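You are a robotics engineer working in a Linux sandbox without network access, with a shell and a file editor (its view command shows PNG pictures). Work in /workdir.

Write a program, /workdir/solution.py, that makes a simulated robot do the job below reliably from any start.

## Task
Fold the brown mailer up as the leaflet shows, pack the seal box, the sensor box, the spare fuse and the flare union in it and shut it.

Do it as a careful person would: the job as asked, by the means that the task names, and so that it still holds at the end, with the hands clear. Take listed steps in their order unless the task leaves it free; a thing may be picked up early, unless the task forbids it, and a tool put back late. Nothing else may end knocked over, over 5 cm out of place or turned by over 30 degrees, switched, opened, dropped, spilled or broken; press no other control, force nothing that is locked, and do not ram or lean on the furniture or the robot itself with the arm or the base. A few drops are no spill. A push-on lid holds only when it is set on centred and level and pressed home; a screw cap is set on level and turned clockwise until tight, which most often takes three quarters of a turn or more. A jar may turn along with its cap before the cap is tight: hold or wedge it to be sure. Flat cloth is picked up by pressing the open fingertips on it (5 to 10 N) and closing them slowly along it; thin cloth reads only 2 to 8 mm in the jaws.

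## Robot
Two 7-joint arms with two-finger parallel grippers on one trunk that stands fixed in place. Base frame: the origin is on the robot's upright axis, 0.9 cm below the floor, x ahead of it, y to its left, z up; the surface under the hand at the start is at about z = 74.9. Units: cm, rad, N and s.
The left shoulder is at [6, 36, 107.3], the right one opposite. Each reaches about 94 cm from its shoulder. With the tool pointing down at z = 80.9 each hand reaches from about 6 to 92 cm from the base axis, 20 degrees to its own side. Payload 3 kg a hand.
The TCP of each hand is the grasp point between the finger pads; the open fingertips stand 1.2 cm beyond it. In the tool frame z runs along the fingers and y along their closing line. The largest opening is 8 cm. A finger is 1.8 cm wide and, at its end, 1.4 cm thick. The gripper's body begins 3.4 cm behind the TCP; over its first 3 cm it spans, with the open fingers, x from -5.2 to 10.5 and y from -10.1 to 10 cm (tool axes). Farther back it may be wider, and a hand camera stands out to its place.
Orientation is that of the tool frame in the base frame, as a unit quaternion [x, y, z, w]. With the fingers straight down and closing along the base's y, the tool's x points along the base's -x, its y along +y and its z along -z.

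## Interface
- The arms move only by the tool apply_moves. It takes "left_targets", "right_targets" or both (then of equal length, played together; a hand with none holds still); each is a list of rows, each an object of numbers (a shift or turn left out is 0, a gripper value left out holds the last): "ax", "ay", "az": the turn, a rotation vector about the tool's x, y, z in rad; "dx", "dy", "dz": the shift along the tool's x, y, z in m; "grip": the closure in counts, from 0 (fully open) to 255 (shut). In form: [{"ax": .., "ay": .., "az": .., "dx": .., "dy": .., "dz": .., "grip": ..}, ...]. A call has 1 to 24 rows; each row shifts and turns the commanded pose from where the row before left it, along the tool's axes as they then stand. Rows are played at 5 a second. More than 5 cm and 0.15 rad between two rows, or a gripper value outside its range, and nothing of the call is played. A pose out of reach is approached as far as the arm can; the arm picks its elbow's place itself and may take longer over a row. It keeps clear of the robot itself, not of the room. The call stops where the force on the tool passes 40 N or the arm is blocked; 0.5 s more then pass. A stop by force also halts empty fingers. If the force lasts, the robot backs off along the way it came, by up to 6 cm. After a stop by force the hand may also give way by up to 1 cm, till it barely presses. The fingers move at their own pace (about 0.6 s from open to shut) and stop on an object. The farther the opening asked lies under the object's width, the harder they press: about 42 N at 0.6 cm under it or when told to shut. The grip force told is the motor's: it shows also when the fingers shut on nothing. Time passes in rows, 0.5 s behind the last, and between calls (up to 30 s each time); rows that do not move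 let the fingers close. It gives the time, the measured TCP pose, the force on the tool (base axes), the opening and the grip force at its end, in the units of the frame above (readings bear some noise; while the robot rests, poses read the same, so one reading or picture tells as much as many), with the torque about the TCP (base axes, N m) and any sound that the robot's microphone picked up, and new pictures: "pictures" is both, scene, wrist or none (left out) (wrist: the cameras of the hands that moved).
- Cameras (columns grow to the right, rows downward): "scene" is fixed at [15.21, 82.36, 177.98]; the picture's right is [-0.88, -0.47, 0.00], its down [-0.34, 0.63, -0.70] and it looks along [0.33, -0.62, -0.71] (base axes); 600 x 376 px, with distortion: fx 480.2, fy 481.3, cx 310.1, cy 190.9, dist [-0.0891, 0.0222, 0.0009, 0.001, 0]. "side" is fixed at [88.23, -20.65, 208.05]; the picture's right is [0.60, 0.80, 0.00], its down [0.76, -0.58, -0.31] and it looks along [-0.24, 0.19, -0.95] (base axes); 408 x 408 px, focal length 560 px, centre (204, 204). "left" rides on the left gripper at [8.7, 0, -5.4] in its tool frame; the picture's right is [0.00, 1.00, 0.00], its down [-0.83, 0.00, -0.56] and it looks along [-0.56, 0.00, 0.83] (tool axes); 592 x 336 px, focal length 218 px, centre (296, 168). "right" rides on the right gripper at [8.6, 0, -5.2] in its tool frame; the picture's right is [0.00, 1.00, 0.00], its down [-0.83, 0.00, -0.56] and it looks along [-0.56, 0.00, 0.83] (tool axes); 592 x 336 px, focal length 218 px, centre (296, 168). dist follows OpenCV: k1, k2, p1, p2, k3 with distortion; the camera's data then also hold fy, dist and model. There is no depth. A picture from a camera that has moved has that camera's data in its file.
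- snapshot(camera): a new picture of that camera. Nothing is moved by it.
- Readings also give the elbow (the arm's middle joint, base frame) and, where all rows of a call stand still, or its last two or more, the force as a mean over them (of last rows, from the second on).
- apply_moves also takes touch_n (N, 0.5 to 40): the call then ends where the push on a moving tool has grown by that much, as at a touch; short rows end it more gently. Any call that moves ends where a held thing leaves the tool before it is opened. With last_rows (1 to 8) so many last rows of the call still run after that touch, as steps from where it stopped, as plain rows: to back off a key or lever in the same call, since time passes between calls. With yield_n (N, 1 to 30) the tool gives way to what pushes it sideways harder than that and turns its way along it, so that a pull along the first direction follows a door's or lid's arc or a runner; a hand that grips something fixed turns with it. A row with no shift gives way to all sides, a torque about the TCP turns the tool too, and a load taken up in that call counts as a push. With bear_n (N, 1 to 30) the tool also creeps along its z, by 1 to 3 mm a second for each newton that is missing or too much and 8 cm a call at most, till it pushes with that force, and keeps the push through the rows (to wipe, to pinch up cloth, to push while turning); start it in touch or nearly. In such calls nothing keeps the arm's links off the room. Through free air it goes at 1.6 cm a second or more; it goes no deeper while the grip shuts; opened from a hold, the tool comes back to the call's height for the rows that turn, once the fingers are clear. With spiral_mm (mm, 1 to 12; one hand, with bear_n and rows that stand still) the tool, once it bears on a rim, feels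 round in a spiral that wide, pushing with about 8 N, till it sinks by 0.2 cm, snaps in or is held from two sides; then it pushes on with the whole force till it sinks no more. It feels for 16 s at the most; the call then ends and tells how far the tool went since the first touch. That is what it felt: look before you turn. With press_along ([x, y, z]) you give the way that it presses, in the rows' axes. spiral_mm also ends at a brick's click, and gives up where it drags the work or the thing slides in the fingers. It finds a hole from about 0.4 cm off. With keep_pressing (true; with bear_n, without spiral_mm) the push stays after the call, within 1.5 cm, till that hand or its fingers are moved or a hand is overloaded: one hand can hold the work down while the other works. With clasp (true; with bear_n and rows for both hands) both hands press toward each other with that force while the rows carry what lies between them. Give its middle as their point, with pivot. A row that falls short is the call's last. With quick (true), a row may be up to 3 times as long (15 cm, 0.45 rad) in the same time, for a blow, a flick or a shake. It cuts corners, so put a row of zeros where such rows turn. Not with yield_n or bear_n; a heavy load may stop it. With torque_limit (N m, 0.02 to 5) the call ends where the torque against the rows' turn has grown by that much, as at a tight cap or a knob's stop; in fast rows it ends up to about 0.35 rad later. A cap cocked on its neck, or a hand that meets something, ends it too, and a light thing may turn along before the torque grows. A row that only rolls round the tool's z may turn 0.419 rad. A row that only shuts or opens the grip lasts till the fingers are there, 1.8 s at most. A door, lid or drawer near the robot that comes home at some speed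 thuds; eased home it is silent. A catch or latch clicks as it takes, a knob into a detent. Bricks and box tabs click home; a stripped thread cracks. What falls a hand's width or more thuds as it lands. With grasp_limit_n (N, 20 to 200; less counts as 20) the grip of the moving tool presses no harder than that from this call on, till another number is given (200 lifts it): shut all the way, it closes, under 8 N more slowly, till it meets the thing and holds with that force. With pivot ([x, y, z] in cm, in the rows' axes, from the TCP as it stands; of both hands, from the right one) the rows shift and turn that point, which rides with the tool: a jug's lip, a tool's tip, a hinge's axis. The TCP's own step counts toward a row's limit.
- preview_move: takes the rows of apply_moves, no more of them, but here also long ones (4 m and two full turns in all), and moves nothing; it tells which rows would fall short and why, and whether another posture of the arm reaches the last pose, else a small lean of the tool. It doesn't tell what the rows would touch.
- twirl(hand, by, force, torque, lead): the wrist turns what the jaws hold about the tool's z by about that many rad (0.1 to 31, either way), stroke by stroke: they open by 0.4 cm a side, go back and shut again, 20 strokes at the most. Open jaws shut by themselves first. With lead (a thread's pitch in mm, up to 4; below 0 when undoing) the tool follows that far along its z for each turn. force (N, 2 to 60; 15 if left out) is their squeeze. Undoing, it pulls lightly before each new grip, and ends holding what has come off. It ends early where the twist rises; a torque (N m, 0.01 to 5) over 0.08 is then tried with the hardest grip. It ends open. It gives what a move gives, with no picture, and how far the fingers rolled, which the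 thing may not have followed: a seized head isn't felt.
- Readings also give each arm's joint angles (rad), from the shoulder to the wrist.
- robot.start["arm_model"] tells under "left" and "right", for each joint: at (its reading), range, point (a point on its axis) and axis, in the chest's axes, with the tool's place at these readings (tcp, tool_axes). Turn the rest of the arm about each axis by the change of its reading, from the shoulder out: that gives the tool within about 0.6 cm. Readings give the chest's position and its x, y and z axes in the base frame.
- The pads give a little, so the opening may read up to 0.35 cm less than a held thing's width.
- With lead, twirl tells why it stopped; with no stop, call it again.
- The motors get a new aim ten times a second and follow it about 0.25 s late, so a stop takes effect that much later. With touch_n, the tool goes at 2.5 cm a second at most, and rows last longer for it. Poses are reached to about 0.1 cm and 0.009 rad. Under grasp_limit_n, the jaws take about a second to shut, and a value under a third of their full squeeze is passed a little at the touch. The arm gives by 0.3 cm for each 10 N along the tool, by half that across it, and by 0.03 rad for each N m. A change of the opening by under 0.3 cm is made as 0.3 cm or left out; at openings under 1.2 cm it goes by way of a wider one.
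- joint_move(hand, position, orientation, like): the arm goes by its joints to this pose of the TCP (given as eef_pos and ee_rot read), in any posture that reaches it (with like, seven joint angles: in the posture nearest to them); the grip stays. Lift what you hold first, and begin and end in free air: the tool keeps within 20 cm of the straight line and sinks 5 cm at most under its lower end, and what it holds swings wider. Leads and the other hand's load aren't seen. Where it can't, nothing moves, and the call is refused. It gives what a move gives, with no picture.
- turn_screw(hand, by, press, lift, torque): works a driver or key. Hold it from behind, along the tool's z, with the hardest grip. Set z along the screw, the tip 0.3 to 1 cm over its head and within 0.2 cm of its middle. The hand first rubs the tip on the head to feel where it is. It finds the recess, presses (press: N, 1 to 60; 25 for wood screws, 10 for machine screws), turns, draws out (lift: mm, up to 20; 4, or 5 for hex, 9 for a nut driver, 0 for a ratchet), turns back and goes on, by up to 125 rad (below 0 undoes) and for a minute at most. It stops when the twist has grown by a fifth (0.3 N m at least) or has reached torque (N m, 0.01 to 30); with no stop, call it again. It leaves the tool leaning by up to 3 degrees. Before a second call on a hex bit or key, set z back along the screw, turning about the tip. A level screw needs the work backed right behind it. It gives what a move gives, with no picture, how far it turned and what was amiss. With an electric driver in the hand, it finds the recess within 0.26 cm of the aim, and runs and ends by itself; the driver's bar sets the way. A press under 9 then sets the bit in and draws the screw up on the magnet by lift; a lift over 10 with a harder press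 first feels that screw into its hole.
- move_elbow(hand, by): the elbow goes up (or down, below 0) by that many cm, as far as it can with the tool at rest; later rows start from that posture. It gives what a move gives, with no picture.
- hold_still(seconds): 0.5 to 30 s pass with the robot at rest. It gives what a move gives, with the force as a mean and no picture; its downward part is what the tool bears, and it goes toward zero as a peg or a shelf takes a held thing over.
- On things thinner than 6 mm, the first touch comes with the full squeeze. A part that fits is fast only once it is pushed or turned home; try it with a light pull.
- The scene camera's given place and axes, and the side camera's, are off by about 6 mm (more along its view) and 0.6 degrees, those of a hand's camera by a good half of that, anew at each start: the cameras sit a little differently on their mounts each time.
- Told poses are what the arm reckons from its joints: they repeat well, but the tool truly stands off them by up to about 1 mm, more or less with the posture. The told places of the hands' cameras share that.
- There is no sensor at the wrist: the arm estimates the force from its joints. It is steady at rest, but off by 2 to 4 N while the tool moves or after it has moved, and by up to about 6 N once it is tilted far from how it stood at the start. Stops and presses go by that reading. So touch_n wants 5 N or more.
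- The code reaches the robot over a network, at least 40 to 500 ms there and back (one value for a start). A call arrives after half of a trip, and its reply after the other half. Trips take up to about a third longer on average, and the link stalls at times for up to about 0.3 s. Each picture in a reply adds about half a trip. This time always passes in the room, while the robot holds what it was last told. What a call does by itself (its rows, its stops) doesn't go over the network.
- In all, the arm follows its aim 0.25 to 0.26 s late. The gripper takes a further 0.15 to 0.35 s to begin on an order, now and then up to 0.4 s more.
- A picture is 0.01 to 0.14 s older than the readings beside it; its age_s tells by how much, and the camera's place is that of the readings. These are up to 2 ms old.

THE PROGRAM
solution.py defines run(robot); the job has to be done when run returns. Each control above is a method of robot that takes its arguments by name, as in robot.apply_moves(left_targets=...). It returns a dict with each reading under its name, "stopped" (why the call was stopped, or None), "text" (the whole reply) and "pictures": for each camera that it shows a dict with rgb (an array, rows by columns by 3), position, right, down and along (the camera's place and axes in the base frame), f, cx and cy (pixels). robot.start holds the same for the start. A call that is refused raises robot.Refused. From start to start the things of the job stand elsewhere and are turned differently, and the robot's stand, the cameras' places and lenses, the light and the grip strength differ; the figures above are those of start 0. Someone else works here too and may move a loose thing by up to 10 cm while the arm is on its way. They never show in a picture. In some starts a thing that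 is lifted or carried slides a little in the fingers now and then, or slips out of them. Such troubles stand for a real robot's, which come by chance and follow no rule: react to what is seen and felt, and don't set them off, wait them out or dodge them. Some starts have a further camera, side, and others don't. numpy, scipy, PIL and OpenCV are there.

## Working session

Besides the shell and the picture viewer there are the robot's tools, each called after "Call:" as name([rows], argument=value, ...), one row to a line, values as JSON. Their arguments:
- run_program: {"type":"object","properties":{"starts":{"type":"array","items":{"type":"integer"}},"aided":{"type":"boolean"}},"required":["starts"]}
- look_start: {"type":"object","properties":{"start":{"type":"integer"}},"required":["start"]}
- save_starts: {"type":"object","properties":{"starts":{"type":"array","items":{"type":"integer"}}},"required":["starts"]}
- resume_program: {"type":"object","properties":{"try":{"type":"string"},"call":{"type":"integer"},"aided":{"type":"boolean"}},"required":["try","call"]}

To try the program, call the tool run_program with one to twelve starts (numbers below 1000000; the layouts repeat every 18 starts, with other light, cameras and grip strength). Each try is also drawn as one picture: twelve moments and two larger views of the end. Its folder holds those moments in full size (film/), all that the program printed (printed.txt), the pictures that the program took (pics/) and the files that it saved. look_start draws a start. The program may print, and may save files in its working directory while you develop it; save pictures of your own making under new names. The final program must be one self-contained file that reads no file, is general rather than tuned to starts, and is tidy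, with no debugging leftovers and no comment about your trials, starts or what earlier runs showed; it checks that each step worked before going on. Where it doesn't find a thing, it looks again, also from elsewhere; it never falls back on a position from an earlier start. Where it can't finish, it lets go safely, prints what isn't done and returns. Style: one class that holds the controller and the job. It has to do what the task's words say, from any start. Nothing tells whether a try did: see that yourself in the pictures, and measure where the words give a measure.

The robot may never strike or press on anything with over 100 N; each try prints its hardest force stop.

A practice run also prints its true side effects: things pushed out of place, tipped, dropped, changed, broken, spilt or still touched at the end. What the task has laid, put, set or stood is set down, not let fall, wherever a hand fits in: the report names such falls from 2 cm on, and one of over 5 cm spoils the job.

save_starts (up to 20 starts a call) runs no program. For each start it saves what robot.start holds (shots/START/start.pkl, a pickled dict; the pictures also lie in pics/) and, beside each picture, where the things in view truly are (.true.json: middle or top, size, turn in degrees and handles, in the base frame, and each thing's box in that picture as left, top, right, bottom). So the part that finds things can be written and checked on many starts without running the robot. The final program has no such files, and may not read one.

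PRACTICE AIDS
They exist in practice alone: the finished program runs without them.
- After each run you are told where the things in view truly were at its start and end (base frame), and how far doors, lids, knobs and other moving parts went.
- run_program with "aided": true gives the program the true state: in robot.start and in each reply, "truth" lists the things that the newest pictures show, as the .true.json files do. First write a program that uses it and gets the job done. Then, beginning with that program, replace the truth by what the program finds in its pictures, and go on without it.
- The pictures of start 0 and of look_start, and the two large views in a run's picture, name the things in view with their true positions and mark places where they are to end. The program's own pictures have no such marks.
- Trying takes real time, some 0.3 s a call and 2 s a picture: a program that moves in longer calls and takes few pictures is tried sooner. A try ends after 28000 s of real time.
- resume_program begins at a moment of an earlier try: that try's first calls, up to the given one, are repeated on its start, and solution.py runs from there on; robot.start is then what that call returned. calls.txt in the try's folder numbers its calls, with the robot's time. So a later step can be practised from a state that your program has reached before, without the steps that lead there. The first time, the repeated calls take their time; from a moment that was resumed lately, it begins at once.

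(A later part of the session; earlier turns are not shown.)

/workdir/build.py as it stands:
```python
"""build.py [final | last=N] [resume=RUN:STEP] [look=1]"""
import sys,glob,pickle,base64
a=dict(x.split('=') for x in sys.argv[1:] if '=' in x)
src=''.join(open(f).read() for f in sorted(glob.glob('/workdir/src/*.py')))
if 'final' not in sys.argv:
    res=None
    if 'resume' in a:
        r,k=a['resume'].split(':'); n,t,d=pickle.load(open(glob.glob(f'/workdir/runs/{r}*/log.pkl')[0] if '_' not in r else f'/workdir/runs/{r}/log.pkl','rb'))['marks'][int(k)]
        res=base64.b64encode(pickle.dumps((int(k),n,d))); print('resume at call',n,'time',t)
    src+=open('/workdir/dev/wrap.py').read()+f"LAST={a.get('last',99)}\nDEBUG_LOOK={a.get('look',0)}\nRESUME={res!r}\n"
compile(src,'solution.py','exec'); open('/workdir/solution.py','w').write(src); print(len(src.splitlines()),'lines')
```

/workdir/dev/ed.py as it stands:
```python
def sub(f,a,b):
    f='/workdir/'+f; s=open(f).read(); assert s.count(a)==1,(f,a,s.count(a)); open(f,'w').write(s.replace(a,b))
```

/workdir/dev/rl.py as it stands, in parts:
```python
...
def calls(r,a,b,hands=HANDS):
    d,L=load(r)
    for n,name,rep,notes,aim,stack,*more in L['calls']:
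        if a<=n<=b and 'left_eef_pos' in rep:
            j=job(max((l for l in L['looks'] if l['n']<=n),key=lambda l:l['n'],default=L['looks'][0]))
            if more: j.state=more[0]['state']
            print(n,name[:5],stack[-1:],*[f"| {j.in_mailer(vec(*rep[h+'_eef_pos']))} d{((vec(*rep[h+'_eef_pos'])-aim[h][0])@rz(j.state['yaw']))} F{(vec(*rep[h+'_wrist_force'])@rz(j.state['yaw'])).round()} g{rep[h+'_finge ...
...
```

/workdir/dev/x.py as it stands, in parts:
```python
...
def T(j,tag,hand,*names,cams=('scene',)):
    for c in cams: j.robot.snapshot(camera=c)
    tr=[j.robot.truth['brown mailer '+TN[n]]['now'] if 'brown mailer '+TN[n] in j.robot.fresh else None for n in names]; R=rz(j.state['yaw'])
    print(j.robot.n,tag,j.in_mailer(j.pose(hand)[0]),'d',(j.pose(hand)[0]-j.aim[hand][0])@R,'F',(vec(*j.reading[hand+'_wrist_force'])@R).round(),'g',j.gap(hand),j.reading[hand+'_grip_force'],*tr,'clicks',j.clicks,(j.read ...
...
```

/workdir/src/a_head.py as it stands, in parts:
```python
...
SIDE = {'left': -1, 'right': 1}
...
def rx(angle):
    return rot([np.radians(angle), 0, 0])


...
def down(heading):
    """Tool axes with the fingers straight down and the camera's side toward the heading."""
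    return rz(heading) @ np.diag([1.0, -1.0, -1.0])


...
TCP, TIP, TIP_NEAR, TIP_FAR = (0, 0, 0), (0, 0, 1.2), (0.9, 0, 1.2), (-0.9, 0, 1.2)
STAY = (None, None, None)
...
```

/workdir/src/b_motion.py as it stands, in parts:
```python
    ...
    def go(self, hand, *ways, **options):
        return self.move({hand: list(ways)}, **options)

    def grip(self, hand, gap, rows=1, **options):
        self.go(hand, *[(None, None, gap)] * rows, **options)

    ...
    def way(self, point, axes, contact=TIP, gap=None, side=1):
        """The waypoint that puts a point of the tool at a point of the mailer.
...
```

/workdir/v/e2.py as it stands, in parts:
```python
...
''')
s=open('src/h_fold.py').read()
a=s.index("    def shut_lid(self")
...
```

```bash
cd /workdir/dev && cat wrap.py; grep -n "lock" ../runs/043_start137/log.txt | head
```

```text
# ======== development wrapper (not part of the final program)
import pickle, time, copy, traceback, base64
np.set_printoptions(precision=2, suppress=True, linewidth=200)
TN={'front':'front wall','back':'back wall','lid':'lid','tuck':'tuck flap'}
for _h in HANDS: TN.update({f'{_h} {a}':f'{_h} {b}' for a,b in (('front ear','front ear'),('back ear','back ear'),('wing','lid wing'),('wall','outer wall'),('top','wall top'),('liner','inner wall'))})
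KEEP=('aim','state','tints','calibrated','table_origin','table_yaw','table_outline','parts','packed','locked','exits')
class Spy:
    def __init__(s,robot):
        s.r=robot; s.start=robot.start; s.Refused=robot.Refused; s.n=0; s.truth={}; s.calls=[]; s.t=0; s.fresh=set(); s.note(robot.start)
    def note(s,rep):
        s.t=rep.get('time',s.t)
        for t in rep.get('truth') or []: s.truth[t['name']]=t; s.fresh.add(t['name'])
    def __getattr__(s,name):
        def call(**kw):
            s.n+=1
            if name!='snapshot': s.fresh=set()
            rep=getattr(s.r,name)(**kw); s.note(rep)
            s.calls.append((s.n,name,{k:v for k,v in rep.items() if k not in ('pictures','truth','text','arm_model')},[l for l in rep['text'].splitlines() if l.startswith(('heard','stopped in')) or 'out of reach' in l],copy.deepcopy(s.job.aim),list(s.job.stack),{k:copy.deepcopy(getattr(s.job,k)) for k in ('state','exits','locked')}))
            return rep
        return call
class Dev(MailerJob):
    def __init__(s,robot):
        s.lines=[]; s.stack=[]; s.looks=[]; s.marks={}; s.steps=0; s.skip=0
        super().__init__(Spy(robot)); s.robot.job=s
    def say(s,*a): s.lines.append(f'{s.robot.n} t{s.robot.t:.0f} '+' '.join(str(x) for x in a))
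    def make_view(s,hand,p):
        s.looks.append(dict(n=s.robot.n,hand=hand,pos=list(p['position']),reading={k:v for k,v in s.reading.items() if k.startswith(HANDS)},truth={k:s.robot.truth[k] for k in s.robot.fresh},stack=list(s.stack),**{k:copy.deepcopy(getattr(s,k)) for k in KEEP}))
        return super().make_view(hand,p)
    def locate(s,views,creases=()):
        fit=super().locate(views,creases); s.report(f'fit {fit:.2f}'); return fit
    def refine(s,views,spread):
        b=s.corners(s.state)[:8]; fit=super().refine(views,spread)
        if spread.get('x')==1.0: s.say('  confirm',round(fit,2),round(abs(s.corners(s.state)[:8]-b).max(),2))
        return fit
    def report(s,tag):
        T=s.robot.truth; st=s.state; m=T.get('brown mailer'); ab=lambda n:''.join(w[0] for w in TN.get(n,'B').split())
        e=f"err {st['x']-m['centre'][0]:.2f} {st['y']-m['centre'][1]:.2f} {st['z']+.15-m['centre'][2]:.2f} {wrap(st['yaw']-m['yaw']):.1f} tilt {m['tilt']}" if m else ''
        tr=lambda n:T['brown mailer '+TN[n]]['now'] if 'brown mailer '+TN.get(n,'') in s.robot.fresh else None
        s.say(tag,f"({st['x']:.1f},{st['y']:.1f},{st['yaw']:.1f})",e,*[f"{ab(n)}={st[n]:.0f}"+('' if tr(n) is None else f"/{tr(n):.0f}") for n in PANELS if (abs(st[n])>2.5 or abs(tr(n) or 0)>2.5) and not (s.is_locked(n) and abs((tr(n) or 90)-90)<4)])
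    def survey(s):
        super().survey(); s.report(f"survey scale {s.state['scale']:.4f} edge {s.table_origin[0]:.1f} {s.table_yaw:.1f}")
    def until(s,goal,*a,**k):
        s.steps+=1
        if s.steps<s.skip: return
        if s.steps>LAST: raise SystemExit
        s.marks[s.steps]=(s.robot.n,s.robot.t,{k:copy.deepcopy(getattr(s,k)) for k in KEEP}); s.say('== step',s.steps,goal)
        return super().until(goal,*a,**k)
    def release(s,*h):
        if s.steps>=s.skip: super().release(*h)
    def back_off(s):
        s.say('!!',traceback.format_exc().strip().splitlines()[-1][:200],[f'{f.name}:{f.lineno}' for f in traceback.extract_tb(__import__('sys').exc_info()[2]) if f.name not in ('inner','go','move','until')])
        if DEBUG_LOOK: s.look(*HANDS); s.report('at failure')
        super().back_off()
def _trace(name):
    f=getattr(Dev,name)
    def inner(s,*a,**k):
        s.stack.append(name); n0=len(s.robot.calls)
        try: return f(s,*a,**k)
        finally:
            s.stack.pop(); C=[c for c in s.robot.calls[n0:] if 'left_wrist_force' in c[2]]
            s.say(' ',name,*[x if isinstance(x,str) else round(float(x)) for x in a if isinstance(x,(str,int,float))],'Fmax',*[round(max([np.linalg.norm(c[2][h+'_wrist_force']) for c in C],default=0)) for h in HANDS],*[l[:110] for c in C for l in c[3] if c[5][-1]==name],
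                  *({'pick':[s.gap(h) for h in HANDS],'look_into_box':[(n[:4],np.round(v,1).tolist(),*([s.in_mailer(vec(*s.robot.truth[n]['centre'])).round(1).tolist(),s.robot.truth[n]['yaw'],s.robot.truth[n]['tilt']] if n in s.robot.truth else [])) for n,v in s.packed.items()]}.get(name,[])))
    setattr(Dev,name,inner)
for _n in 'feel_table search_part pick park pack look_into_box drag_toward_edge hold_front crease_back raise_front raise_back fold_back_ear fold_front_ear right_back_wall roll_side gather_side make_room lock_side open_lid fold_wing fold_tuck shut_lid'.split(): _trace(_n)
def run(robot):
    j=Dev(robot); t0=time.time(); c0=time.process_time()
    if RESUME:
        j.skip,n,d=pickle.loads(base64.b64decode(RESUME)); j.__dict__.update(d); j.robot.n=n
    try: j.run()
    except SystemExit: pass
    except Exception: print(traceback.format_exc())
    finally:
        j.say('real',round(time.time()-t0),'cpu',round(time.process_time()-c0))
        open('log.txt','w').write('\n'.join(j.lines)+'\n'); pickle.dump(dict(calls=j.robot.calls,looks=j.looks,marks=j.marks),open('log.pkl','wb'))
49:170 t357 == step 9 lock the right side
54:192 t411   lock_side right Fmax 15 16 heard: click, click
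68:223 t500 == step 12 lock the left side
72:240 t542   lock_side left Fmax 19 18 heard: click, click
```

```bash
cd /workdir/dev && python -c "
from rl import *
calls('043_start137',176,192,('right',))
print()
calls('043_start137',228,240,('left',))
"; grep -n "lock_side" ../runs/043_start1{36,38,40}/log.txt; grep -n -i "force\|stopp" ../runs/043_start137/calls.txt ../runs/043_start151/calls.txt| head
```

```text
176 apply ['roll_side'] | [25.65 -0.98 30.88] d[-0.03  0.   -0.01] F[-2.  1. -1.] g8.0
177 joint ['roll_side'] | [25.65 -0.94 30.89] d[-0.03  0.04 -0.  ] F[-1.  0.  0.] g8.0
178 apply ['roll_side'] | [29.92  1.97  7.68] d[-0.03 -0.01 -0.04] F[-2. -0. -2.] g4.48
179 apply ['roll_side'] | [25.46  1.97  2.93] d[-0.06 -0.02  0.03] F[-0. -0. -0.] g4.48
180 apply ['roll_side'] | [22.22  2.07  3.05] d[0.07 0.08 0.03] F[ 3. -1.  0.] g4.48
181 apply ['roll_side'] | [21.08  1.95  5.55] d[-0.04 -0.04  0.02] F[-0.  0. -1.] g4.48
182 apply ['roll_side'] | [12.69 -1.2  11.89] d[-0.02  0.01 -0.  ] F[ 0. -0.  1.] g4.64
183 apply ['roll_side'] | [ 7.75 -1.16  4.12] d[-0.04  0.05  0.06] F[-3. -1.  3.] g4.67
184 apply ['roll_side'] | [ 7.72 -1.21  3.64] d[-0.07 -0.    0.06] F[-3. -2.  2.] g4.67
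185 apply ['lock_side'] | [ 9.28 -1.16  3.63] d[-0.02  0.05  0.05] F[-4.  0. -1.] g2.78
186 apply ['lock_side'] | [ 9.46 -1.14  3.73] d[0.01 0.07 0.15] F[-3.  1.  2.] g0.93
187 apply ['lock_side'] | [ 9.43 -1.17  3.74] d[-0.02  0.04  0.16] F[-3.  0. -1.] g1.25
188 apply ['lock_side'] | [10.33 -1.32  3.63] d[-0.57 -0.11  0.45] F[-15.  -2.   6.] g1.5
189 apply ['lock_side'] | [ 9.52 -1.03  3.09] d[-0.03  0.18  0.76] F[ 2. -0. 14.] g1.31 heard: click, click
190 apply ['lock_side'] | [ 9.48 -1.07  3.59] d[-0.02  0.14  0.01] F[-1.  2. -2.] g1.31
191 apply ['lock_side'] | [ 9.49 -1.09  3.6 ] d[-0.01  0.12  0.02] F[-1.  2. -2.] g4.0
192 apply ['lock_side'] | [19.98 -1.19 15.22] d[-0.02  0.02  0.05] F[-0.  1.  2.] g4.0

228 apply ['roll_side'] | [-22.13   2.04   3.05] d[0.02 0.05 0.03] F[-2. -1.  0.] g4.54
229 apply ['roll_side'] | [-21.16   2.05   5.59] d[-0.03  0.06  0.06] F[-3. -0.  0.] g4.54
230 apply ['roll_side'] | [-12.74  -1.23  11.89] d[-0.02 -0.03 -0.  ] F[-3. -1.  0.] g4.54
231 apply ['roll_side'] | [-7.75 -1.13  4.13] d[0.04 0.08 0.07] F[-0. -1.  2.] g4.54
232 apply ['roll_side'] | [-7.86 -1.13  3.64] d[-0.07  0.08  0.06] F[ 0. -1.  2.] g4.58
233 apply ['lock_side'] | [-9.16 -1.16  3.63] d[0.14 0.05 0.05] F[ 4. -1. -1.] g2.66
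234 apply ['lock_side'] | [-9.52 -1.09  3.79] d[-0.07  0.12  0.21] F[-2. -1.  3.] g0.93
235 apply ['lock_side'] | [-9.5  -1.12  3.62] d[-0.05  0.09  0.04] F[-1. -1. -1.] g1.25
236 apply ['lock_side'] | [-10.3   -1.28   3.58] d[ 0.61 -0.07  0.4 ] F[12. -4.  7.] g1.5 heard: click, click
237 apply ['lock_side'] | [-9.54 -1.05  3.02] d[0.01 0.16 0.69] F[-4. -4. 18.] g1.25
238 apply ['lock_side'] | [-9.56 -1.12  3.65] d[-0.06  0.09  0.07] F[-1. -1. -0.] g1.25
239 apply ['lock_side'] | [-9.54 -1.14  3.56] d[-0.04  0.07 -0.02] F[-0. -1.  0.] g4.03
240 apply ['lock_side'] | [-19.98  -1.16  15.19] d[0.02 0.05 0.02] F[-0. -0.  0.] g4.03
../runs/043_start136/log.txt:57:207 t433   lock_side right Fmax 17 19 heard: click, click
../runs/043_start136/log.txt:75:255 t560   lock_side left Fmax 19 19 heard: click, click
../runs/043_start138/log.txt:63:233 t518   lock_side right Fmax 13 18 heard: click, click
../runs/043_start138/log.txt:81:281 t653   lock_side left Fmax 16 20 heard: click, click
../runs/043_start140/log.txt:69:263 t606   lock_side right Fmax 15 20 heard: click, click
../runs/043_start140/log.txt:87:313 t753   lock_side left Fmax 17 16 heard: click, click
```

```bash
cd /workdir/dev && grep -n "stopped in" ../runs/043_start*/log.txt | cut -c1-220; grep -c . ../runs/043_start137/calls.txt; sed -n 166,172p ../runs/043_start137/calls.txt | cut -c1-200; cat x.py
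```

```text
../runs/043_start137/log.txt:131:411 t870   shut_lid Fmax 22 11 stopped in row 3 (left hand): the force on the tool passed its limit at 40 N (the readings are from after the 
../runs/043_start141/log.txt:59:210 t438   lock_side right Fmax 17 19 heard: click, click stopped in row 9 (right hand): the held thing left the tool; the commanded pose is now the measured one
../runs/043_start142/log.txt:72:241 t528   lock_side left Fmax 20 13 stopped in row 5 (left hand): the held thing left the tool; the commanded pose is now the measured one heard: click, click
../runs/043_start142/log.txt:103:318 t644   pack sensor box left 225 Fmax 2 3 stopped in row 11 (left hand): the held thing left the tool; the commanded pose is now the measured one
../runs/043_start142/log.txt:104:318 t644 !! RuntimeError: stopped in row 11 (left hand): the held thing left the tool; the commanded pose is now the measured one ['pack_a_part:963', 'pack:938']
../runs/043_start146/log.txt:96:310 t686   pack seal box left 97 Fmax 3 3 stopped in row 11 (left hand): the held thing left the tool; the commanded pose is now the measured one
../runs/043_start146/log.txt:97:310 t686 !! RuntimeError: stopped in row 11 (left hand): the held thing left the tool; the commanded pose is now the measured one ['pack_a_part:963', 'pack:938']
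../runs/043_start151/log.txt:30:117 t184   raise_front Fmax 23 30 stopped in row 3 (right hand): the force on the tool passed its limit at 40 N (the readings are from after the
../runs/043_start151/log.txt:97:303 t599   pack sensor box left 236 Fmax 3 5 stopped in row 6 (left hand): the held thing left the tool; the commanded pose is now the measured one
../runs/043_start151/log.txt:98:303 t599 !! RuntimeError: stopped in row 6 (left hand): the held thing left the tool; the commanded pose is now the measured one ['pack_a_part:963', 'pack:938']
417
166 339.1 s apply_moves
167 352.8 s hold_still
168 354.9 s apply_moves
169 356.8 s apply_moves
170 357.0 s snapshot
171 357.5 s snapshot
172 358.9 s joint_move
"""x.py RUN CALL file.py : solution.py = src + wrap + experiment(j) begun from the logged state at that call"""
import sys,glob,pickle,base64
r,n,f=sys.argv[1],int(sys.argv[2]),sys.argv[3]
L=pickle.load(open(f'/workdir/runs/{r}/log.pkl','rb'))
lk=max((l for l in L['looks'] if l['n']<=n),key=lambda l:l['n']); c=[c for c in L['calls'] if c[0]==n][0]
d={k:lk[k] for k in ('state','tints','calibrated','table_origin','table_yaw','table_outline','parts','packed','locked','exits')}; d['aim']=c[4]
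if len(c)>6: d.update(c[6])
src=''.join(open(f).read() for f in sorted(glob.glob('/workdir/src/*.py')))+open('/workdir/dev/wrap.py').read()
src+=f"LAST=99\nDEBUG_LOOK=0\nRESUME={base64.b64encode(pickle.dumps((0,n,d)))!r}\n"+'''
def T(j,tag,hand,*names,cams=('scene',)):
    for c in cams: j.robot.snapshot(camera=c)
    tr=[j.robot.truth['brown mailer '+TN[n]]['now'] if 'brown mailer '+TN[n] in j.robot.fresh else None for n in names]; R=rz(j.state['yaw'])
    print(j.robot.n,tag,j.in_mailer(j.pose(hand)[0]),'d',(j.pose(hand)[0]-j.aim[hand][0])@R,'F',(vec(*j.reading[hand+'_wrist_force'])@R).round(),'g',j.gap(hand),j.reading[hand+'_grip_force'],*tr,'clicks',j.clicks,(j.reading['stopped'] or '')[:90])
'''+open(f).read()+"\nDev.run=experiment\n"
compile(src,'s','exec'); open('/workdir/solution.py','w').write(src)
```

```bash
cd /workdir/dev && python -c "
from rl import *
calls('043_start137',399,412)
print()
calls('043_start151',103,117)
"
```

```text
399 joint ['shut_lid'] | [-11.    -0.06   6.71] d[-0.06  0.15  0.71] F[-4. -2. 20.] g6.98 | [25.69 -0.94 30.88] d[-0.04 -0.01 -0.01] F[-1. -1. -2.] g5.02
400 apply ['shut_lid'] | [-10.96  -0.06   6.7 ] d[-0.02  0.15  0.7 ] F[-4. -3. 20.] g6.98 | [-0.03 15.67 18.61] d[-0.03 -0.06  0.01] F[-2.  2. -1.] g6.3
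401 apply ['shut_lid'] | [-10.98  -0.06   6.7 ] d[-0.04  0.15  0.7 ] F[-5. -2. 19.] g6.98 | [ 0.04  4.99 19.37] d[ 0.04  0.02 -0.03] F[-1.  2.  0.] g6.3
402 apply ['shut_lid'] | [-10.97  -0.06   6.7 ] d[-0.03  0.15  0.7 ] F[-5. -2. 18.] g6.98 | [ 0.   -1.88 13.14] d[ 0.   -0.    0.07] F[-2.  1.  2.] g6.3
403 apply ['shut_lid'] | [-10.98  -0.06   6.7 ] d[-0.04  0.15  0.7 ] F[-4. -1. 18.] g6.98 | [-0.08 -0.21 10.94] d[-0.08 -0.08  0.35] F[-1. -3. 11.] g6.4
404 apply ['shut_lid'] | [-10.93  -0.05   6.74] d[0.01 0.16 0.74] F[-4. -1. 17.] g6.98 | [-0.04 -1.83  8.33] d[-0.04 -0.01  0.23] F[-2.  2.  4.] g6.46
405 apply ['shut_lid'] | [-10.91  -0.07   6.78] d[0.03 0.14 0.78] F[-3. -0.  6.] g6.98 | [ 0.02 -2.11  8.52] d[0.02 2.66 1.64] F[ 1. -0. -0.] g6.34 stopped in row 3 (left hand): the force on the tool passed i
406 apply ['shut_lid'] | [-10.94  -0.07   6.73] d[0.   0.14 0.73] F[-2. -2. 21.] g6.98 | [-0.01 -2.16  8.55] d[-0.03 -0.05  0.03] F[-0.  1. -1.] g6.3
407 apply ['shut_lid'] | [-10.96  -0.06   6.71] d[-0.02  0.15  0.71] F[-2. -2. 20.] g6.98 | [-0.01 -4.83  7.09] d[-0.01 -0.07  0.21] F[-1.  2.  5.] g6.3
408 hold_ ['shut_lid'] | [-10.98  -0.05   6.7 ] d[-0.04  0.16  0.7 ] F[-3. -1. 20.] g6.98 | [-0.01 -4.83  7.08] d[-0.01 -0.07  0.2 ] F[-1.  2.  5.] g6.34
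409 apply ['shut_lid'] | [-10.98  -0.05   6.69] d[-0.04  0.16  0.69] F[-3. -1. 20.] g6.98 | [ 0.04 -3.02 17.24] d[ 0.04 -0.02  0.04] F[-2.  1.  0.] g6.3
410 apply ['shut_lid'] | [-10.96  -0.22   7.45] d[-0.03 -0.01 -0.04] F[-3.  1.  2.] g6.98 | [ 0.02 -3.   17.19] d[ 0.02  0.   -0.01] F[-2.  1.  0.] g6.3
411 apply ['shut_lid'] | [-19.02  -0.28  16.98] d[-0.09 -0.06 -0.02] F[-2. -0.  2.] g6.98 | [ 0.02 -3.   17.19] d[ 0.02  0.   -0.01] F[-2.  1.  0.] g6.3
412 apply [] | [-24.14  -1.25  30.82] d[-0.04 -0.04 -0.07] F[ 0.  1. -0.] g6.98 | [25.83 -0.68 30.75] d[ 0.11  0.07 -0.14] F[-1.  2.  1.] g6.3

104 apply ['raise_front'] | [-17.55 -15.76  30.98] d[ 0.01 -0.06  0.05] F[-2.  0. -0.] g0.51 | [2.06 3.29 2.  ] d[ 0.07 -0.01  0.  ] F[ 0. -3.  4.] g8.0
105 apply ['raise_front'] | [-17.52 -15.77  31.  ] d[ 0.05 -0.08  0.07] F[-2. -0. -0.] g0.51 | [1.96 3.33 1.49] d[-0.04  0.03  0.94] F[ 8. -0. 25.] g8.0
106 joint ['raise_front'] | [-17.56 -15.72  30.92] d[ 0.01 -0.02 -0.01] F[-2. -0.  0.] g0.51 | [1.96 3.33 1.48] d[-0.04  0.03  0.93] F[ 8. -0. 26.] g8.0
107 apply ['raise_front'] | [ -3.12 -13.48  -1.06] d[0.08 0.   0.02] F[-0.  1. -1.] g0.51 | [1.96 3.33 1.48] d[-0.04  0.03  0.93] F[ 8. -0. 26.] g8.0
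108 apply ['raise_front'] | [ -3.17 -12.1    0.05] d[ 0.03 -0.03  0.03] F[ 1. -2. -4.] g0.51 | [1.96 3.33 1.48] d[-0.04  0.03  0.93] F[ 8. -0. 25.] g8.0
109 apply ['raise_front'] | [ -3.24 -12.05   0.46] d[-0.04 -8.88 -2.79] F[ 1. -1. -0.] g0.51 | [1.89 3.43 1.6 ] d[-0.11  0.13  1.05] F[ 0. -1.  6.] g8.0 stopped in row 3 (right hand): the force on the tool passed 
110 apply ['raise_front'] | [ -3.25 -12.07   0.52] d[-0.   -0.03  0.06] F[-0. -1. -2.] g0.51 | [1.87 3.4  1.5 ] d[-0.13  0.1   0.95] F[ 3.  3. 29.] g8.0
111 apply ['raise_front'] | [-3.05 -3.34  3.78] d[ 0.15 -0.15  0.54] F[-0. -5. 11.] g0.51 | [1.87 3.4  1.5 ] d[-0.13  0.1   0.95] F[ 2.  3. 29.] g8.0
112 apply ['raise_front'] | [-3.06 -2.8   3.07] d[ 0.14 -0.13  0.91] F[-1. -6. 22.] g0.51 | [1.87 3.4  1.5 ] d[-0.13  0.1   0.95] F[ 2.  4. 29.] g8.0
113 hold_ ['raise_front'] | [-3.07 -2.7   2.84] d[ 0.13 -0.03  0.68] F[-0. -2. 16.] g0.51 | [1.87 3.39 1.5 ] d[-0.13  0.09  0.95] F[ 2.  3. 29.] g8.0
114 apply ['raise_front'] | [ -3.2  -10.31  19.72] d[ 0.   -0.1   0.02] F[ 0. -1. -1.] g0.51 | [1.87 3.39 1.5 ] d[-0.13  0.09  0.95] F[ 3.  4. 29.] g8.0
115 apply ['raise_front'] | [-17.54 -15.8   31.01] d[ 0.09 -0.12  0.08] F[ 0. -1. -3.] g0.51 | [1.86 3.38 1.5 ] d[-0.14  0.08  0.95] F[ 3.  3. 29.] g8.0
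116 apply ['raise_front'] | [-17.6  -15.71  31.01] d[ 0.03 -0.02  0.08] F[ 0. -0. -3.] g0.51 | [2.02 3.23 1.95] d[ 0.02 -0.07 -0.05] F[ 0. -1.  2.] g8.0
117 apply ['raise_front'] | [-17.65 -15.71  30.99] d[-0.02 -0.03  0.06] F[-1. -0. -2.] g0.51 | [14.03  3.03 25.07] d[ 0.03  0.03 -0.12] F[-1. -1.  2.] g8.0
```

```bash
cd /workdir && cat > v/e1.py <<'EOF'
def experiment(j):
    hand='right'
    def jaws(x, height, gap=None):
        return j.way((x, -1, height), rx(10) @ down(-90), TIP, gap, SIDE[hand])
    N=('right wall','right top','right liner')
    T(j,'start',hand,*N)
    j.go(hand, jaws(9.55, 0.9), *[STAY] * 6, step=0.15); T(j,'deeper',hand,*N)
    j.go(hand, jaws(9.5, 2.4), step=0.5); T(j,'up',hand,*N)
    j.go(hand, jaws(10.9, 2.6), STAY, jaws(10.9, 2.0), step=0.15); T(j,'out',hand,*N)
    j.go(hand, jaws(9.55, 1.8), jaws(9.55, 1.15), *[STAY] * 6, step=0.15); T(j,'press',hand,*N)
    j.go(hand, jaws(9.5, 2.4), step=0.5); T(j,'up',hand,*N)
    j.grip(hand,4); T(j,'open',hand,*N)
EOF
python dev/x.py 043_start137 189 v/e1.py; sed -n 186,191p runs/043_start137/calls.txt
```

```text
186 395.5 s apply_moves
187 397.7 s apply_moves
188 401.6 s apply_moves
189 406.5 s apply_moves
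190 407.8 s apply_moves
191 409.3 s apply_moves
```

Call:
resume_program(try="043_start137", call=189, aided=true)

```text
start 137: the program ran to its end; ended at 424 s after 13 calls; force stops 0; side effects: kit mailer front is still touched; picture: runs/044_start137/film.png
truly, at the start (base frame, cm): brown mailer middle [52.0, 13.7, 74.0], turned -40.0 degrees; seal box middle [58.4, 48.4, 74.8], turned 26.0 degrees; brown mailer inside top [52.2, 14.0, 74.1], turned -40.0 degrees; sensor box middle [67.3, 46.8, 74.7], turned 143.0 degrees; spare fuse middle [49.3, -13.8, 75.0], turned -30.0 degrees; flare union middle [57.3, -8.0, 74.9], turned 7.0 degrees; brown mailer left lid wing middle [54.5, 33.8, 74.0], turned to 0.0 degrees (shut 90.0, open 0.0); brown mailer right front ear middle [55.8, -0.5, 74.0], turned to -0.0 degrees (shut 90.0, open 0.0); brown mailer left back ear middle [48.1, 27.9, 74.0], turned to 0.0 degrees (shut 90.0, open 0.0); brown mailer front wall middle [46.5, 7.1, 74.0], turned to 0.0 degrees (shut 90.0, open 0.0); brown mailer right outer wall middle [61.8, 5.5, 74.0], turned to -0.0 degrees (shut 90.0, open 0.0); brown mailer left inner wall middle [37.1, 26.0, 74.0], turned to 0.0 degrees (shut 90.0, open 0.0); brown mailer right wall top middle [64.3, 3.4, 74.0], turned to 0.0 degrees (shut 90.0, open 0.0); brown mailer left wall top middle [39.6, 24.0, 74.0], turned to 0.0 degrees (shut 90.0, open 0.0); brown mailer right inner wall middle [66.8, 1.4, 74.0], turned to 0.0 degrees (shut 90.0, open 0.0); brown mailer tuck flap middle [68.0, 33.1, 74.0], turned to -0.0 degrees (shut 90.0, open 0.0)
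truly, at the end (base frame, cm): brown mailer middle [55.0, 2.0, 74.0], turned -90.0 degrees; seal box middle [58.4, 48.4, 74.8], turned 26.0 degrees; brown mailer inside top [55.4, 2.0, 74.1], turned -90.0 degrees; sensor box middle [67.3, 46.8, 74.7], turned 143.0 degrees; spare fuse middle [63.9, -39.0, 75.0], turned 0.0 degrees; flare union middle [51.5, -39.8, 74.9], turned -1.0 degrees; brown mailer right inner wall middle [54.9, -7.2, 77.0], turned to 92.0 degrees (shut 90.0, open 0.0); brown mailer right outer wall middle [54.9, -7.9, 77.0], turned to 89.5 degrees (shut 90.0, open 0.0); brown mailer right front ear middle [51.8, -7.5, 76.8], turned to 89.5 degrees (shut 90.0, open 0.0); brown mailer right wall top middle [54.9, -7.6, 79.9], turned to 87.3 degrees (shut 90.0, open 0.0); brown mailer right back ear middle [58.2, -7.6, 76.9], turned to 89.5 degrees (shut 90.0, open 0.0); brown mailer left front ear middle [47.9, 13.5, 76.8], turned to -35.2 degrees (shut 90.0, open 0.0); brown mailer front wall middle [49.3, 2.0, 76.9], turned to 89.9 degrees (shut 90.0, open 0.0); brown mailer left outer wall middle [55.0, 14.8, 74.0], turned to 0.8 degrees (shut 90.0, open 0.0); brown mailer right lid wing middle [60.8, -8.9, 85.5], turned to 3.0 degrees (shut 90.0, open 0.0); brown mailer back wall middle [60.7, 1.9, 76.9], turned to 88.1 degrees (shut 90.0, open 0.0)
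truly, parts that move: brown mailer left lid wing turns from 90 (shut) to 0 (open) degrees: 0 at the start, 0 to 0 on the way, 0 at the end; brown mailer right front ear turns from 90 (shut) to 0 (open) degrees: -0 at the start, -67 to 151 on the way, 89.5 at the end; brown mailer left back ear turns from 90 (shut) to 0 (open) degrees: 0 at the start, -54.6 to 0 on the way, -29.3 at the end; brown mailer front wall turns from 90 (shut) to 0 (open) degrees: 0 at the start, 0 to 157.4 on the way, 89.9 at the end; brown mailer right outer wall turns from 90 (shut) to 0 (open) degrees: -0 at the start, -0 to 90.5 on the way, 89.5 at the end; brown mailer left inner wall turns from 90 (shut) to 0 (open) degrees: 0 at the start, 0 to 0.3 on the way, 0.2 at the end; brown mailer right wall top turns from 90 (shut) to 0 (open) degrees: 0 at the start, 0 to 88.5 on the way, 87.3 at the end; brown mailer left wall top turns from 90 (shut) to 0 (open) degrees: 0 at the start, -0.2 to 1.2 on the way, 1.2 at the end
190 start [ 9.51 -1.02  3.08] d [-0.04  0.19  0.75] F [ 2. -0. 14.] g 1.31 0.1 90.4 83.1 96.8 clicks 0 
192 deeper [ 9.5  -1.01  3.03] d [-0.05  0.2   0.95] F [ 0. -2. 19.] g 1.31 0.0 90.4 88.5 91.9 clicks 0 
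194 up [ 9.51 -1.1   3.62] d [0.01 0.11 0.04] F [-1.  2. -1.] g 1.31 0.0 89.5 87.4 91.9 clicks 0 
196 out [10.24 -1.26  3.61] d [-0.66 -0.05  0.43] F [-14.   0.   6.] g 1.54 5.5 89.6 87.3 93.1 clicks 0 
198 press [ 9.43 -1.07  3.01] d [-0.12  0.14  0.68] F [ 0. -3. 17.] g 1.31 0.1 90.5 88.5 91.9 clicks 0 
200 up [ 9.49 -1.12  3.53] d [-0.01  0.09 -0.05] F [-3.  1. -2.] g 1.31 0.1 89.5 87.3 92.0 clicks 0 
202 open [ 9.46 -1.05  3.59] d [-0.04  0.16  0.01] F [-3.  1. -1.] g 4.0 0.1 89.5 87.3 92.0 clicks 0
```

```bash
cd /workdir && python - <<'EOF'
import sys; sys.path.insert(0,'dev')
from ed import sub
sub('src/h_fold.py',"jaws(9.55, 1.15)","jaws(9.55, 0.85)")
EOF
python build.py final && grep -n "open(\|pickle\|truth\|import " solution.py
```

```text
1499 lines
7:import itertools
8:import re
10:import cv2
11:import numpy as np
12:from scipy.optimize import least_squares
13:from scipy.spatial.transform import Rotation
```

Call:
run_program(starts=[200,201,202,203,204,205,206,207,208,209,210,211])

```text
start 200: the program ran to its end; ended at 880 s after 458 calls; force stops 0; side effects: none; picture: runs/045_start200/film.png
truly, at the start (base frame, cm): brown mailer middle [65.0, 10.3, 74.9], turned 62.0 degrees; seal box middle [47.2, 38.8, 75.7], turned -83.0 degrees; brown mailer inside top [64.6, 10.4, 75.1], turned 62.0 degrees; sensor box middle [66.3, 49.9, 75.7], turned -21.0 degrees; spare fuse middle [65.0, -21.3, 76.0], turned 27.0 degrees; flare union middle [42.9, -22.8, 75.7], turned -54.0 degrees; brown mailer left inner wall middle [56.0, -6.9, 74.9], turned to 0.0 degrees (shut 90.0, open 0.0); brown mailer right lid wing middle [54.8, 27.8, 74.9], turned to 0.0 degrees (shut 90.0, open 0.0); brown mailer tuck flap middle [42.7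, 21.9, 74.9], turned to -0.0 degrees (shut 90.0, open 0.0); brown mailer lid middle [49.9, 18.2, 74.9], turned to -0.0 degrees (shut 90.0, open 0.0); brown mailer left wall top middle [57.5, -4.0, 74.9], turned to 0.0 degrees (shut 90.0, open 0.0); brown mailer left outer wall middle [59.0, -1.1, 74.9], turned to -0.0 degrees (shut 90.0, open 0.0); brown mailer right back ear middle [63.0, 24.8, 74.9], turned to 0.0 degrees (shut 90.0, open 0.0); brown mailer back wall middle [57.3, 14.3, 74.9], turned to -0.0 degrees (shut 90.0, open 0.0); brown mailer left front ear middle [66.9, -4.3, 74.9], turned to -0.0 degrees (shut 90.0, open 0.0); brown mailer left back ear middle [51.9, 3.6, 74.9], turned to 0.0 degrees (shut 90.0, open 0.0)
truly, at the end (base frame, cm): brown mailer middle [55.1, 1.2, 74.9], turned -90.0 degrees; brown mailer inside top [55.5, 1.2, 75.1], turned -90.0 degrees; sensor box middle [55.5, -1.4, 76.0], turned -1.0 degrees; brown mailer left wall top middle [55.1, 10.7, 80.9], turned to 88.0 degrees (shut 90.0, open 0.0); brown mailer right wall top middle [55.1, -8.3, 80.9], turned to 88.6 degrees (shut 90.0, open 0.0); brown mailer left outer wall middle [55.1, 11.0, 77.9], turned to 89.5 degrees (shut 90.0, open 0.0); brown mailer left lid wing middle [55.2, 9.7, 78.5], turned to 96.2 degrees (shut 90.0, open 0.0); brown mailer left inner wall middle [55.1, 10.3, 78.0], turned to 91.3 degrees (shut 90.0, open 0.0); brown mailer left front ear middle [51.9, 10.7, 77.8], turned to 89.5 degrees (shut 90.0, open 0.0); brown mailer right outer wall middle [55.1, -8.7, 77.9], turned to 89.5 degrees (shut 90.0, open 0.0); brown mailer left back ear middle [58.2, 10.7, 77.7], turned to 89.5 degrees (shut 90.0, open 0.0); brown mailer right lid wing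 middle [55.2, -7.3, 78.4], turned to 94.7 degrees (shut 90.0, open 0.0); brown mailer right inner wall middle [55.1, -8.0, 78.0], turned to 90.7 degrees (shut 90.0, open 0.0); brown mailer right front ear middle [51.9, -8.3, 77.8], turned to 89.5 degrees (shut 90.0, open 0.0); brown mailer right back ear middle [58.2, -8.3, 77.7], turned to 89.5 degrees (shut 90.0, open 0.0); brown mailer lid middle [55.2, 1.2, 80.6], turned to 91.4 degrees (shut 90.0, open 0.0)
truly, parts that move: brown mailer left inner wall turns from 90 (shut) to 0 (open) degrees: 0 at the start, 0 to 110.5 on the way, 91.3 at the end; brown mailer right lid wing turns from 90 (shut) to 0 (open) degrees: 0 at the start, 0 to 172 on the way, 94.7 at the end; brown mailer tuck flap turns from 90 (shut) to 0 (open) degrees: -0 at the start, -2.6 to 110.5 on the way, 88.2 at the end; brown mailer lid turns from 90 (shut) to 0 (open) degrees: -0 at the start, -40.5 to 91.4 on the way, 91.4 at the end; brown mailer left wall top turns from 90 (shut) to 0 (open) degrees: 0 at the start, -0.2 to 99.1 on the way, 88 at the end; brown mailer left outer wall turns from 90 (shut) to 0 (open) degrees: -0 at the start, -0 to 90.4 on the way, 89.5 at the end; brown mailer right back ear turns from 90 (shut) to 0 (open) degrees: 0 at the start, -52.9 to 151.4 on the way, 89.5 at the end; brown mailer back wall turns from 90 (shut) to 0 (open) degrees: -0 at the start, -0 to 154.4 on the way, 91 at the end
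While trying to pack the parts: the sensor box is not in the fingers
The mailer is folded, packed and shut.

start 201: the program ran to its end; ended at 957 s after 414 calls; force stops 0; side effects: none; picture: runs/045_start201/film.png
truly, at the start (base frame, cm): brown mailer middle [54.8, 4.8, 74.9], turned -79.0 degrees; seal box middle [71.0, 32.1, 75.7], turned 94.0 degrees; brown mailer inside top [55.2, 4.8, 75.1], turned -79.0 degrees; sensor box middle [61.3, 31.8, 75.7], turned 139.0 degrees; spare fuse middle [48.9, -26.5, 76.0], turned 58.0 degrees; flare union middle [68.4, -32.4, 75.7], turned 119.0 degrees; brown mailer left inner wall middle [51.2, 23.7, 74.9], turned to 0.0 degrees (shut 90.0, open 0.0); brown mailer left wall top middle [51.8, 20.6, 74.9], turned to 0.0 degrees (shut 90.0, open 0.0); brown mailer left back ear middle [60.9, 18.1, 74.9], turned to 0.0 degrees (shut 90.0, open 0.0); brown mailer left outer wall middle [52.4, 17.3, 74.9], turned to -0.0 degrees (shut 90.0, open 0.0); brown mailer left lid wing middle [69.6, 18.6, 74.9], turned to 0.0 degrees (shut 90.0, open 0.0); brown mailer left front ear middle [44.2, 15.0, 74.9], turned to -0.0 degrees (shut 90.0, open 0.0); brown mailer right inner wall middle [58.3, -14.2, 74.9], turned to 0.0 degrees (shut 90.0, open 0.0); brown mailer back wall middle [63.2, 6.4, 74.9], turned to -0.0 degrees (shut 90.0, open 0.0); brown mailer right wall top middle [57.7, -11.0, 74.9], turned to 0.0 degrees (shut 90.0, open 0.0); brown mailer right outer wall middle [57.1, -7.8, 74.9], turned to -0.0 degrees (shut 90.0, open 0.0)
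truly, at the end (base frame, cm): brown mailer middle [54.9, -0.2, 74.9], turned -89.0 degrees; seal box middle [55.4, 5.1, 76.0], turned -179.0 degrees; brown mailer inside top [55.3, -0.2, 75.1], turned -89.0 degrees; sensor box middle [55.5, -2.9, 76.0], turned -179.0 degrees; spare fuse middle [55.6, 1.0, 76.3], turned 1.0 degrees; brown mailer right wall top middle [55.1, -9.7, 80.8], turned to 89.0 degrees (shut 90.0, open 0.0); brown mailer left wall top middle [54.8, 9.4, 80.8], turned to 88.2 degrees (shut 90.0, open 0.0); brown mailer right outer wall middle [55.1, -10.0, 77.9], turned to 89.5 degrees (shut 90.0, open 0.0); brown mailer left outer wall middle [54.8, 9.7, 77.9], turned to 89.5 degrees (shut 90.0, open 0.0); brown mailer right lid wing middle [55.1, -8.7, 78.4], turned to 95.5 degrees (shut 90.0, open 0.0); brown mailer right front ear middle [51.9, -9.7, 77.8], turned to 89.5 degrees (shut 90.0, open 0.0); brown mailer right inner wall middle [55.1, -9.3, 77.9], turned to 90.3 degrees (shut 90.0, open 0.0); brown mailer left lid wing middle [54.9, 8.3, 78.4], turned to 96.3 degrees (shut 90.0, open 0.0); brown mailer left inner wall middle [54.8, 9.0, 78.0], turned to 91.1 degrees (shut 90.0, open 0.0); brown mailer left front ear middle [51.6, 9.3, 77.8], turned to 89.5 degrees (shut 90.0, open 0.0); brown mailer right back ear middle [58.2, -9.6, 77.7], turned to 89.5 degrees (shut 90.0, open 0.0)
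truly, parts that move: brown mailer left inner wall turns from 90 (shut) to 0 (open) degrees: 0 at the start, -0.1 to 110.4 on the way, 91.1 at the end; brown mailer left wall top turns from 90 (shut) to 0 (open) degrees: 0 at the start, -0.3 to 99.2 on the way, 88.2 at the end; brown mailer left back ear turns from 90 (shut) to 0 (open) degrees: 0 at the start, -50.5 to 154.6 on the way, 89.5 at the end; brown mailer left outer wall turns from 90 (shut) to 0 (open) degrees: -0 at the start, -0 to 90.5 on the way, 89.5 at the end; brown mailer left lid wing turns from 90 (shut) to 0 (open) degrees: 0 at the start, 0 to 172 on the way, 96.3 at the end; brown mailer left front ear turns from 90 (shut) to 0 (open) degrees: -0 at the start, -63.8 to 150.3 on the way, 89.5 at the end; brown mailer right inner wall turns from 90 (shut) to 0 (open) degrees: 0 at the start, 0 to 103.9 on the way, 90.3 at the end; brown mailer back wall turns from 90 (shut) to 0 (open) degrees: -0 at the start, -0 to 153.7 on the way, 91.1 at the end
The mailer is folded, packed and shut.

start 202: the program ran to its end; ended at 904 s after 434 calls; force stops 0; side effects: none; picture: runs/045_start202/film.png
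truly, at the start (base frame, cm): brown mailer middle [59.9, -0.8, 75.0], turned -132.0 degrees; seal box middle [51.6, 22.5, 75.8], turned -101.0 degrees; brown mailer inside top [60.2, -1.1, 75.2], turned -132.0 degrees; sensor box middle [72.9, 31.1, 75.8], turned 154.0 degrees; spare fuse middle [40.5, -35.4, 76.1], turned 73.0 degrees; flare union middle [53.9, -31.5, 75.8], turned 133.0 degrees; brown mailer right lid wing middle [65.3, -20.4, 75.0], turned to 0.0 degrees (shut 90.0, open 0.0); brown mailer left front ear middle [61.8, 13.7, 75.0], turned to -0.0 degrees (shut 90.0, open 0.0); brown mailer right back ear middle [58.1, -15.4, 75.0], turned to 0.0 degrees (shut 90.0, open 0.0); brown mailer front wall middle [53.6, 4.9, 75.0], turned to 0.0 degrees (shut 90.0, open 0.0); brown mailer left outer wall middle [68.6, 8.6, 75.0], turned to -0.0 degrees (shut 90.0, open 0.0); brown mailer right inner wall middle [46.9, -15.1, 75.0], turned to 0.0 degrees (shut 90.0, open 0.0); brown mailer left wall top middle [70.8, 11.0, 75.0], turned to 0.0 degrees (shut 90.0, open 0.0); brown mailer right wall top middle [49.1, -12.7, 75.0], turned to 0.0 degrees (shut 90.0, open 0.0); brown mailer left inner wall middle [73.0, 13.4, 75.0], turned to 0.0 degrees (shut 90.0, open 0.0); brown mailer lid middle [72.5, -12.3, 75.0], turned to -0.0 degrees (shut 90.0, open 0.0)
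truly, at the end (base frame, cm): brown mailer middle [55.0, -1.9, 75.0], turned -91.0 degrees; seal box middle [55.6, 3.2, 76.1], turned 180.0 degrees; brown mailer inside top [55.4, -1.9, 75.2], turned -91.0 degrees; sensor box middle [55.4, -4.5, 76.1], turned 178.0 degrees; spare fuse middle [55.5, -0.9, 76.4], turned -1.0 degrees; brown mailer right wall top middle [54.8, -11.4, 81.0], turned to 88.2 degrees (shut 90.0, open 0.0); brown mailer left wall top middle [55.2, 7.7, 81.0], turned to 89.3 degrees (shut 90.0, open 0.0); brown mailer right outer wall middle [54.8, -11.7, 78.0], turned to 89.5 degrees (shut 90.0, open 0.0); brown mailer right lid wing middle [54.9, -10.4, 78.6], turned to 95.6 degrees (shut 90.0, open 0.0); brown mailer right inner wall middle [54.9, -11.0, 78.1], turned to 91.1 degrees (shut 90.0, open 0.0); brown mailer right front ear middle [51.7, -11.3, 77.9], turned to 89.5 degrees (shut 90.0, open 0.0); brown mailer left outer wall middle [55.2, 8.0, 78.0], turned to 89.5 degrees (shut 90.0, open 0.0); brown mailer left lid wing middle [55.3, 6.6, 78.6], turned to 96.6 degrees (shut 90.0, open 0.0); brown mailer left front ear middle [52.0, 7.7, 77.9], turned to 89.5 degrees (shut 90.0, open 0.0); brown mailer left inner wall middle [55.2, 7.3, 78.1], turned to 90.0 degrees (shut 90.0, open 0.0); brown mailer left back ear middle [58.3, 7.6, 77.8], turned to 89.5 degrees (shut 90.0, open 0.0)
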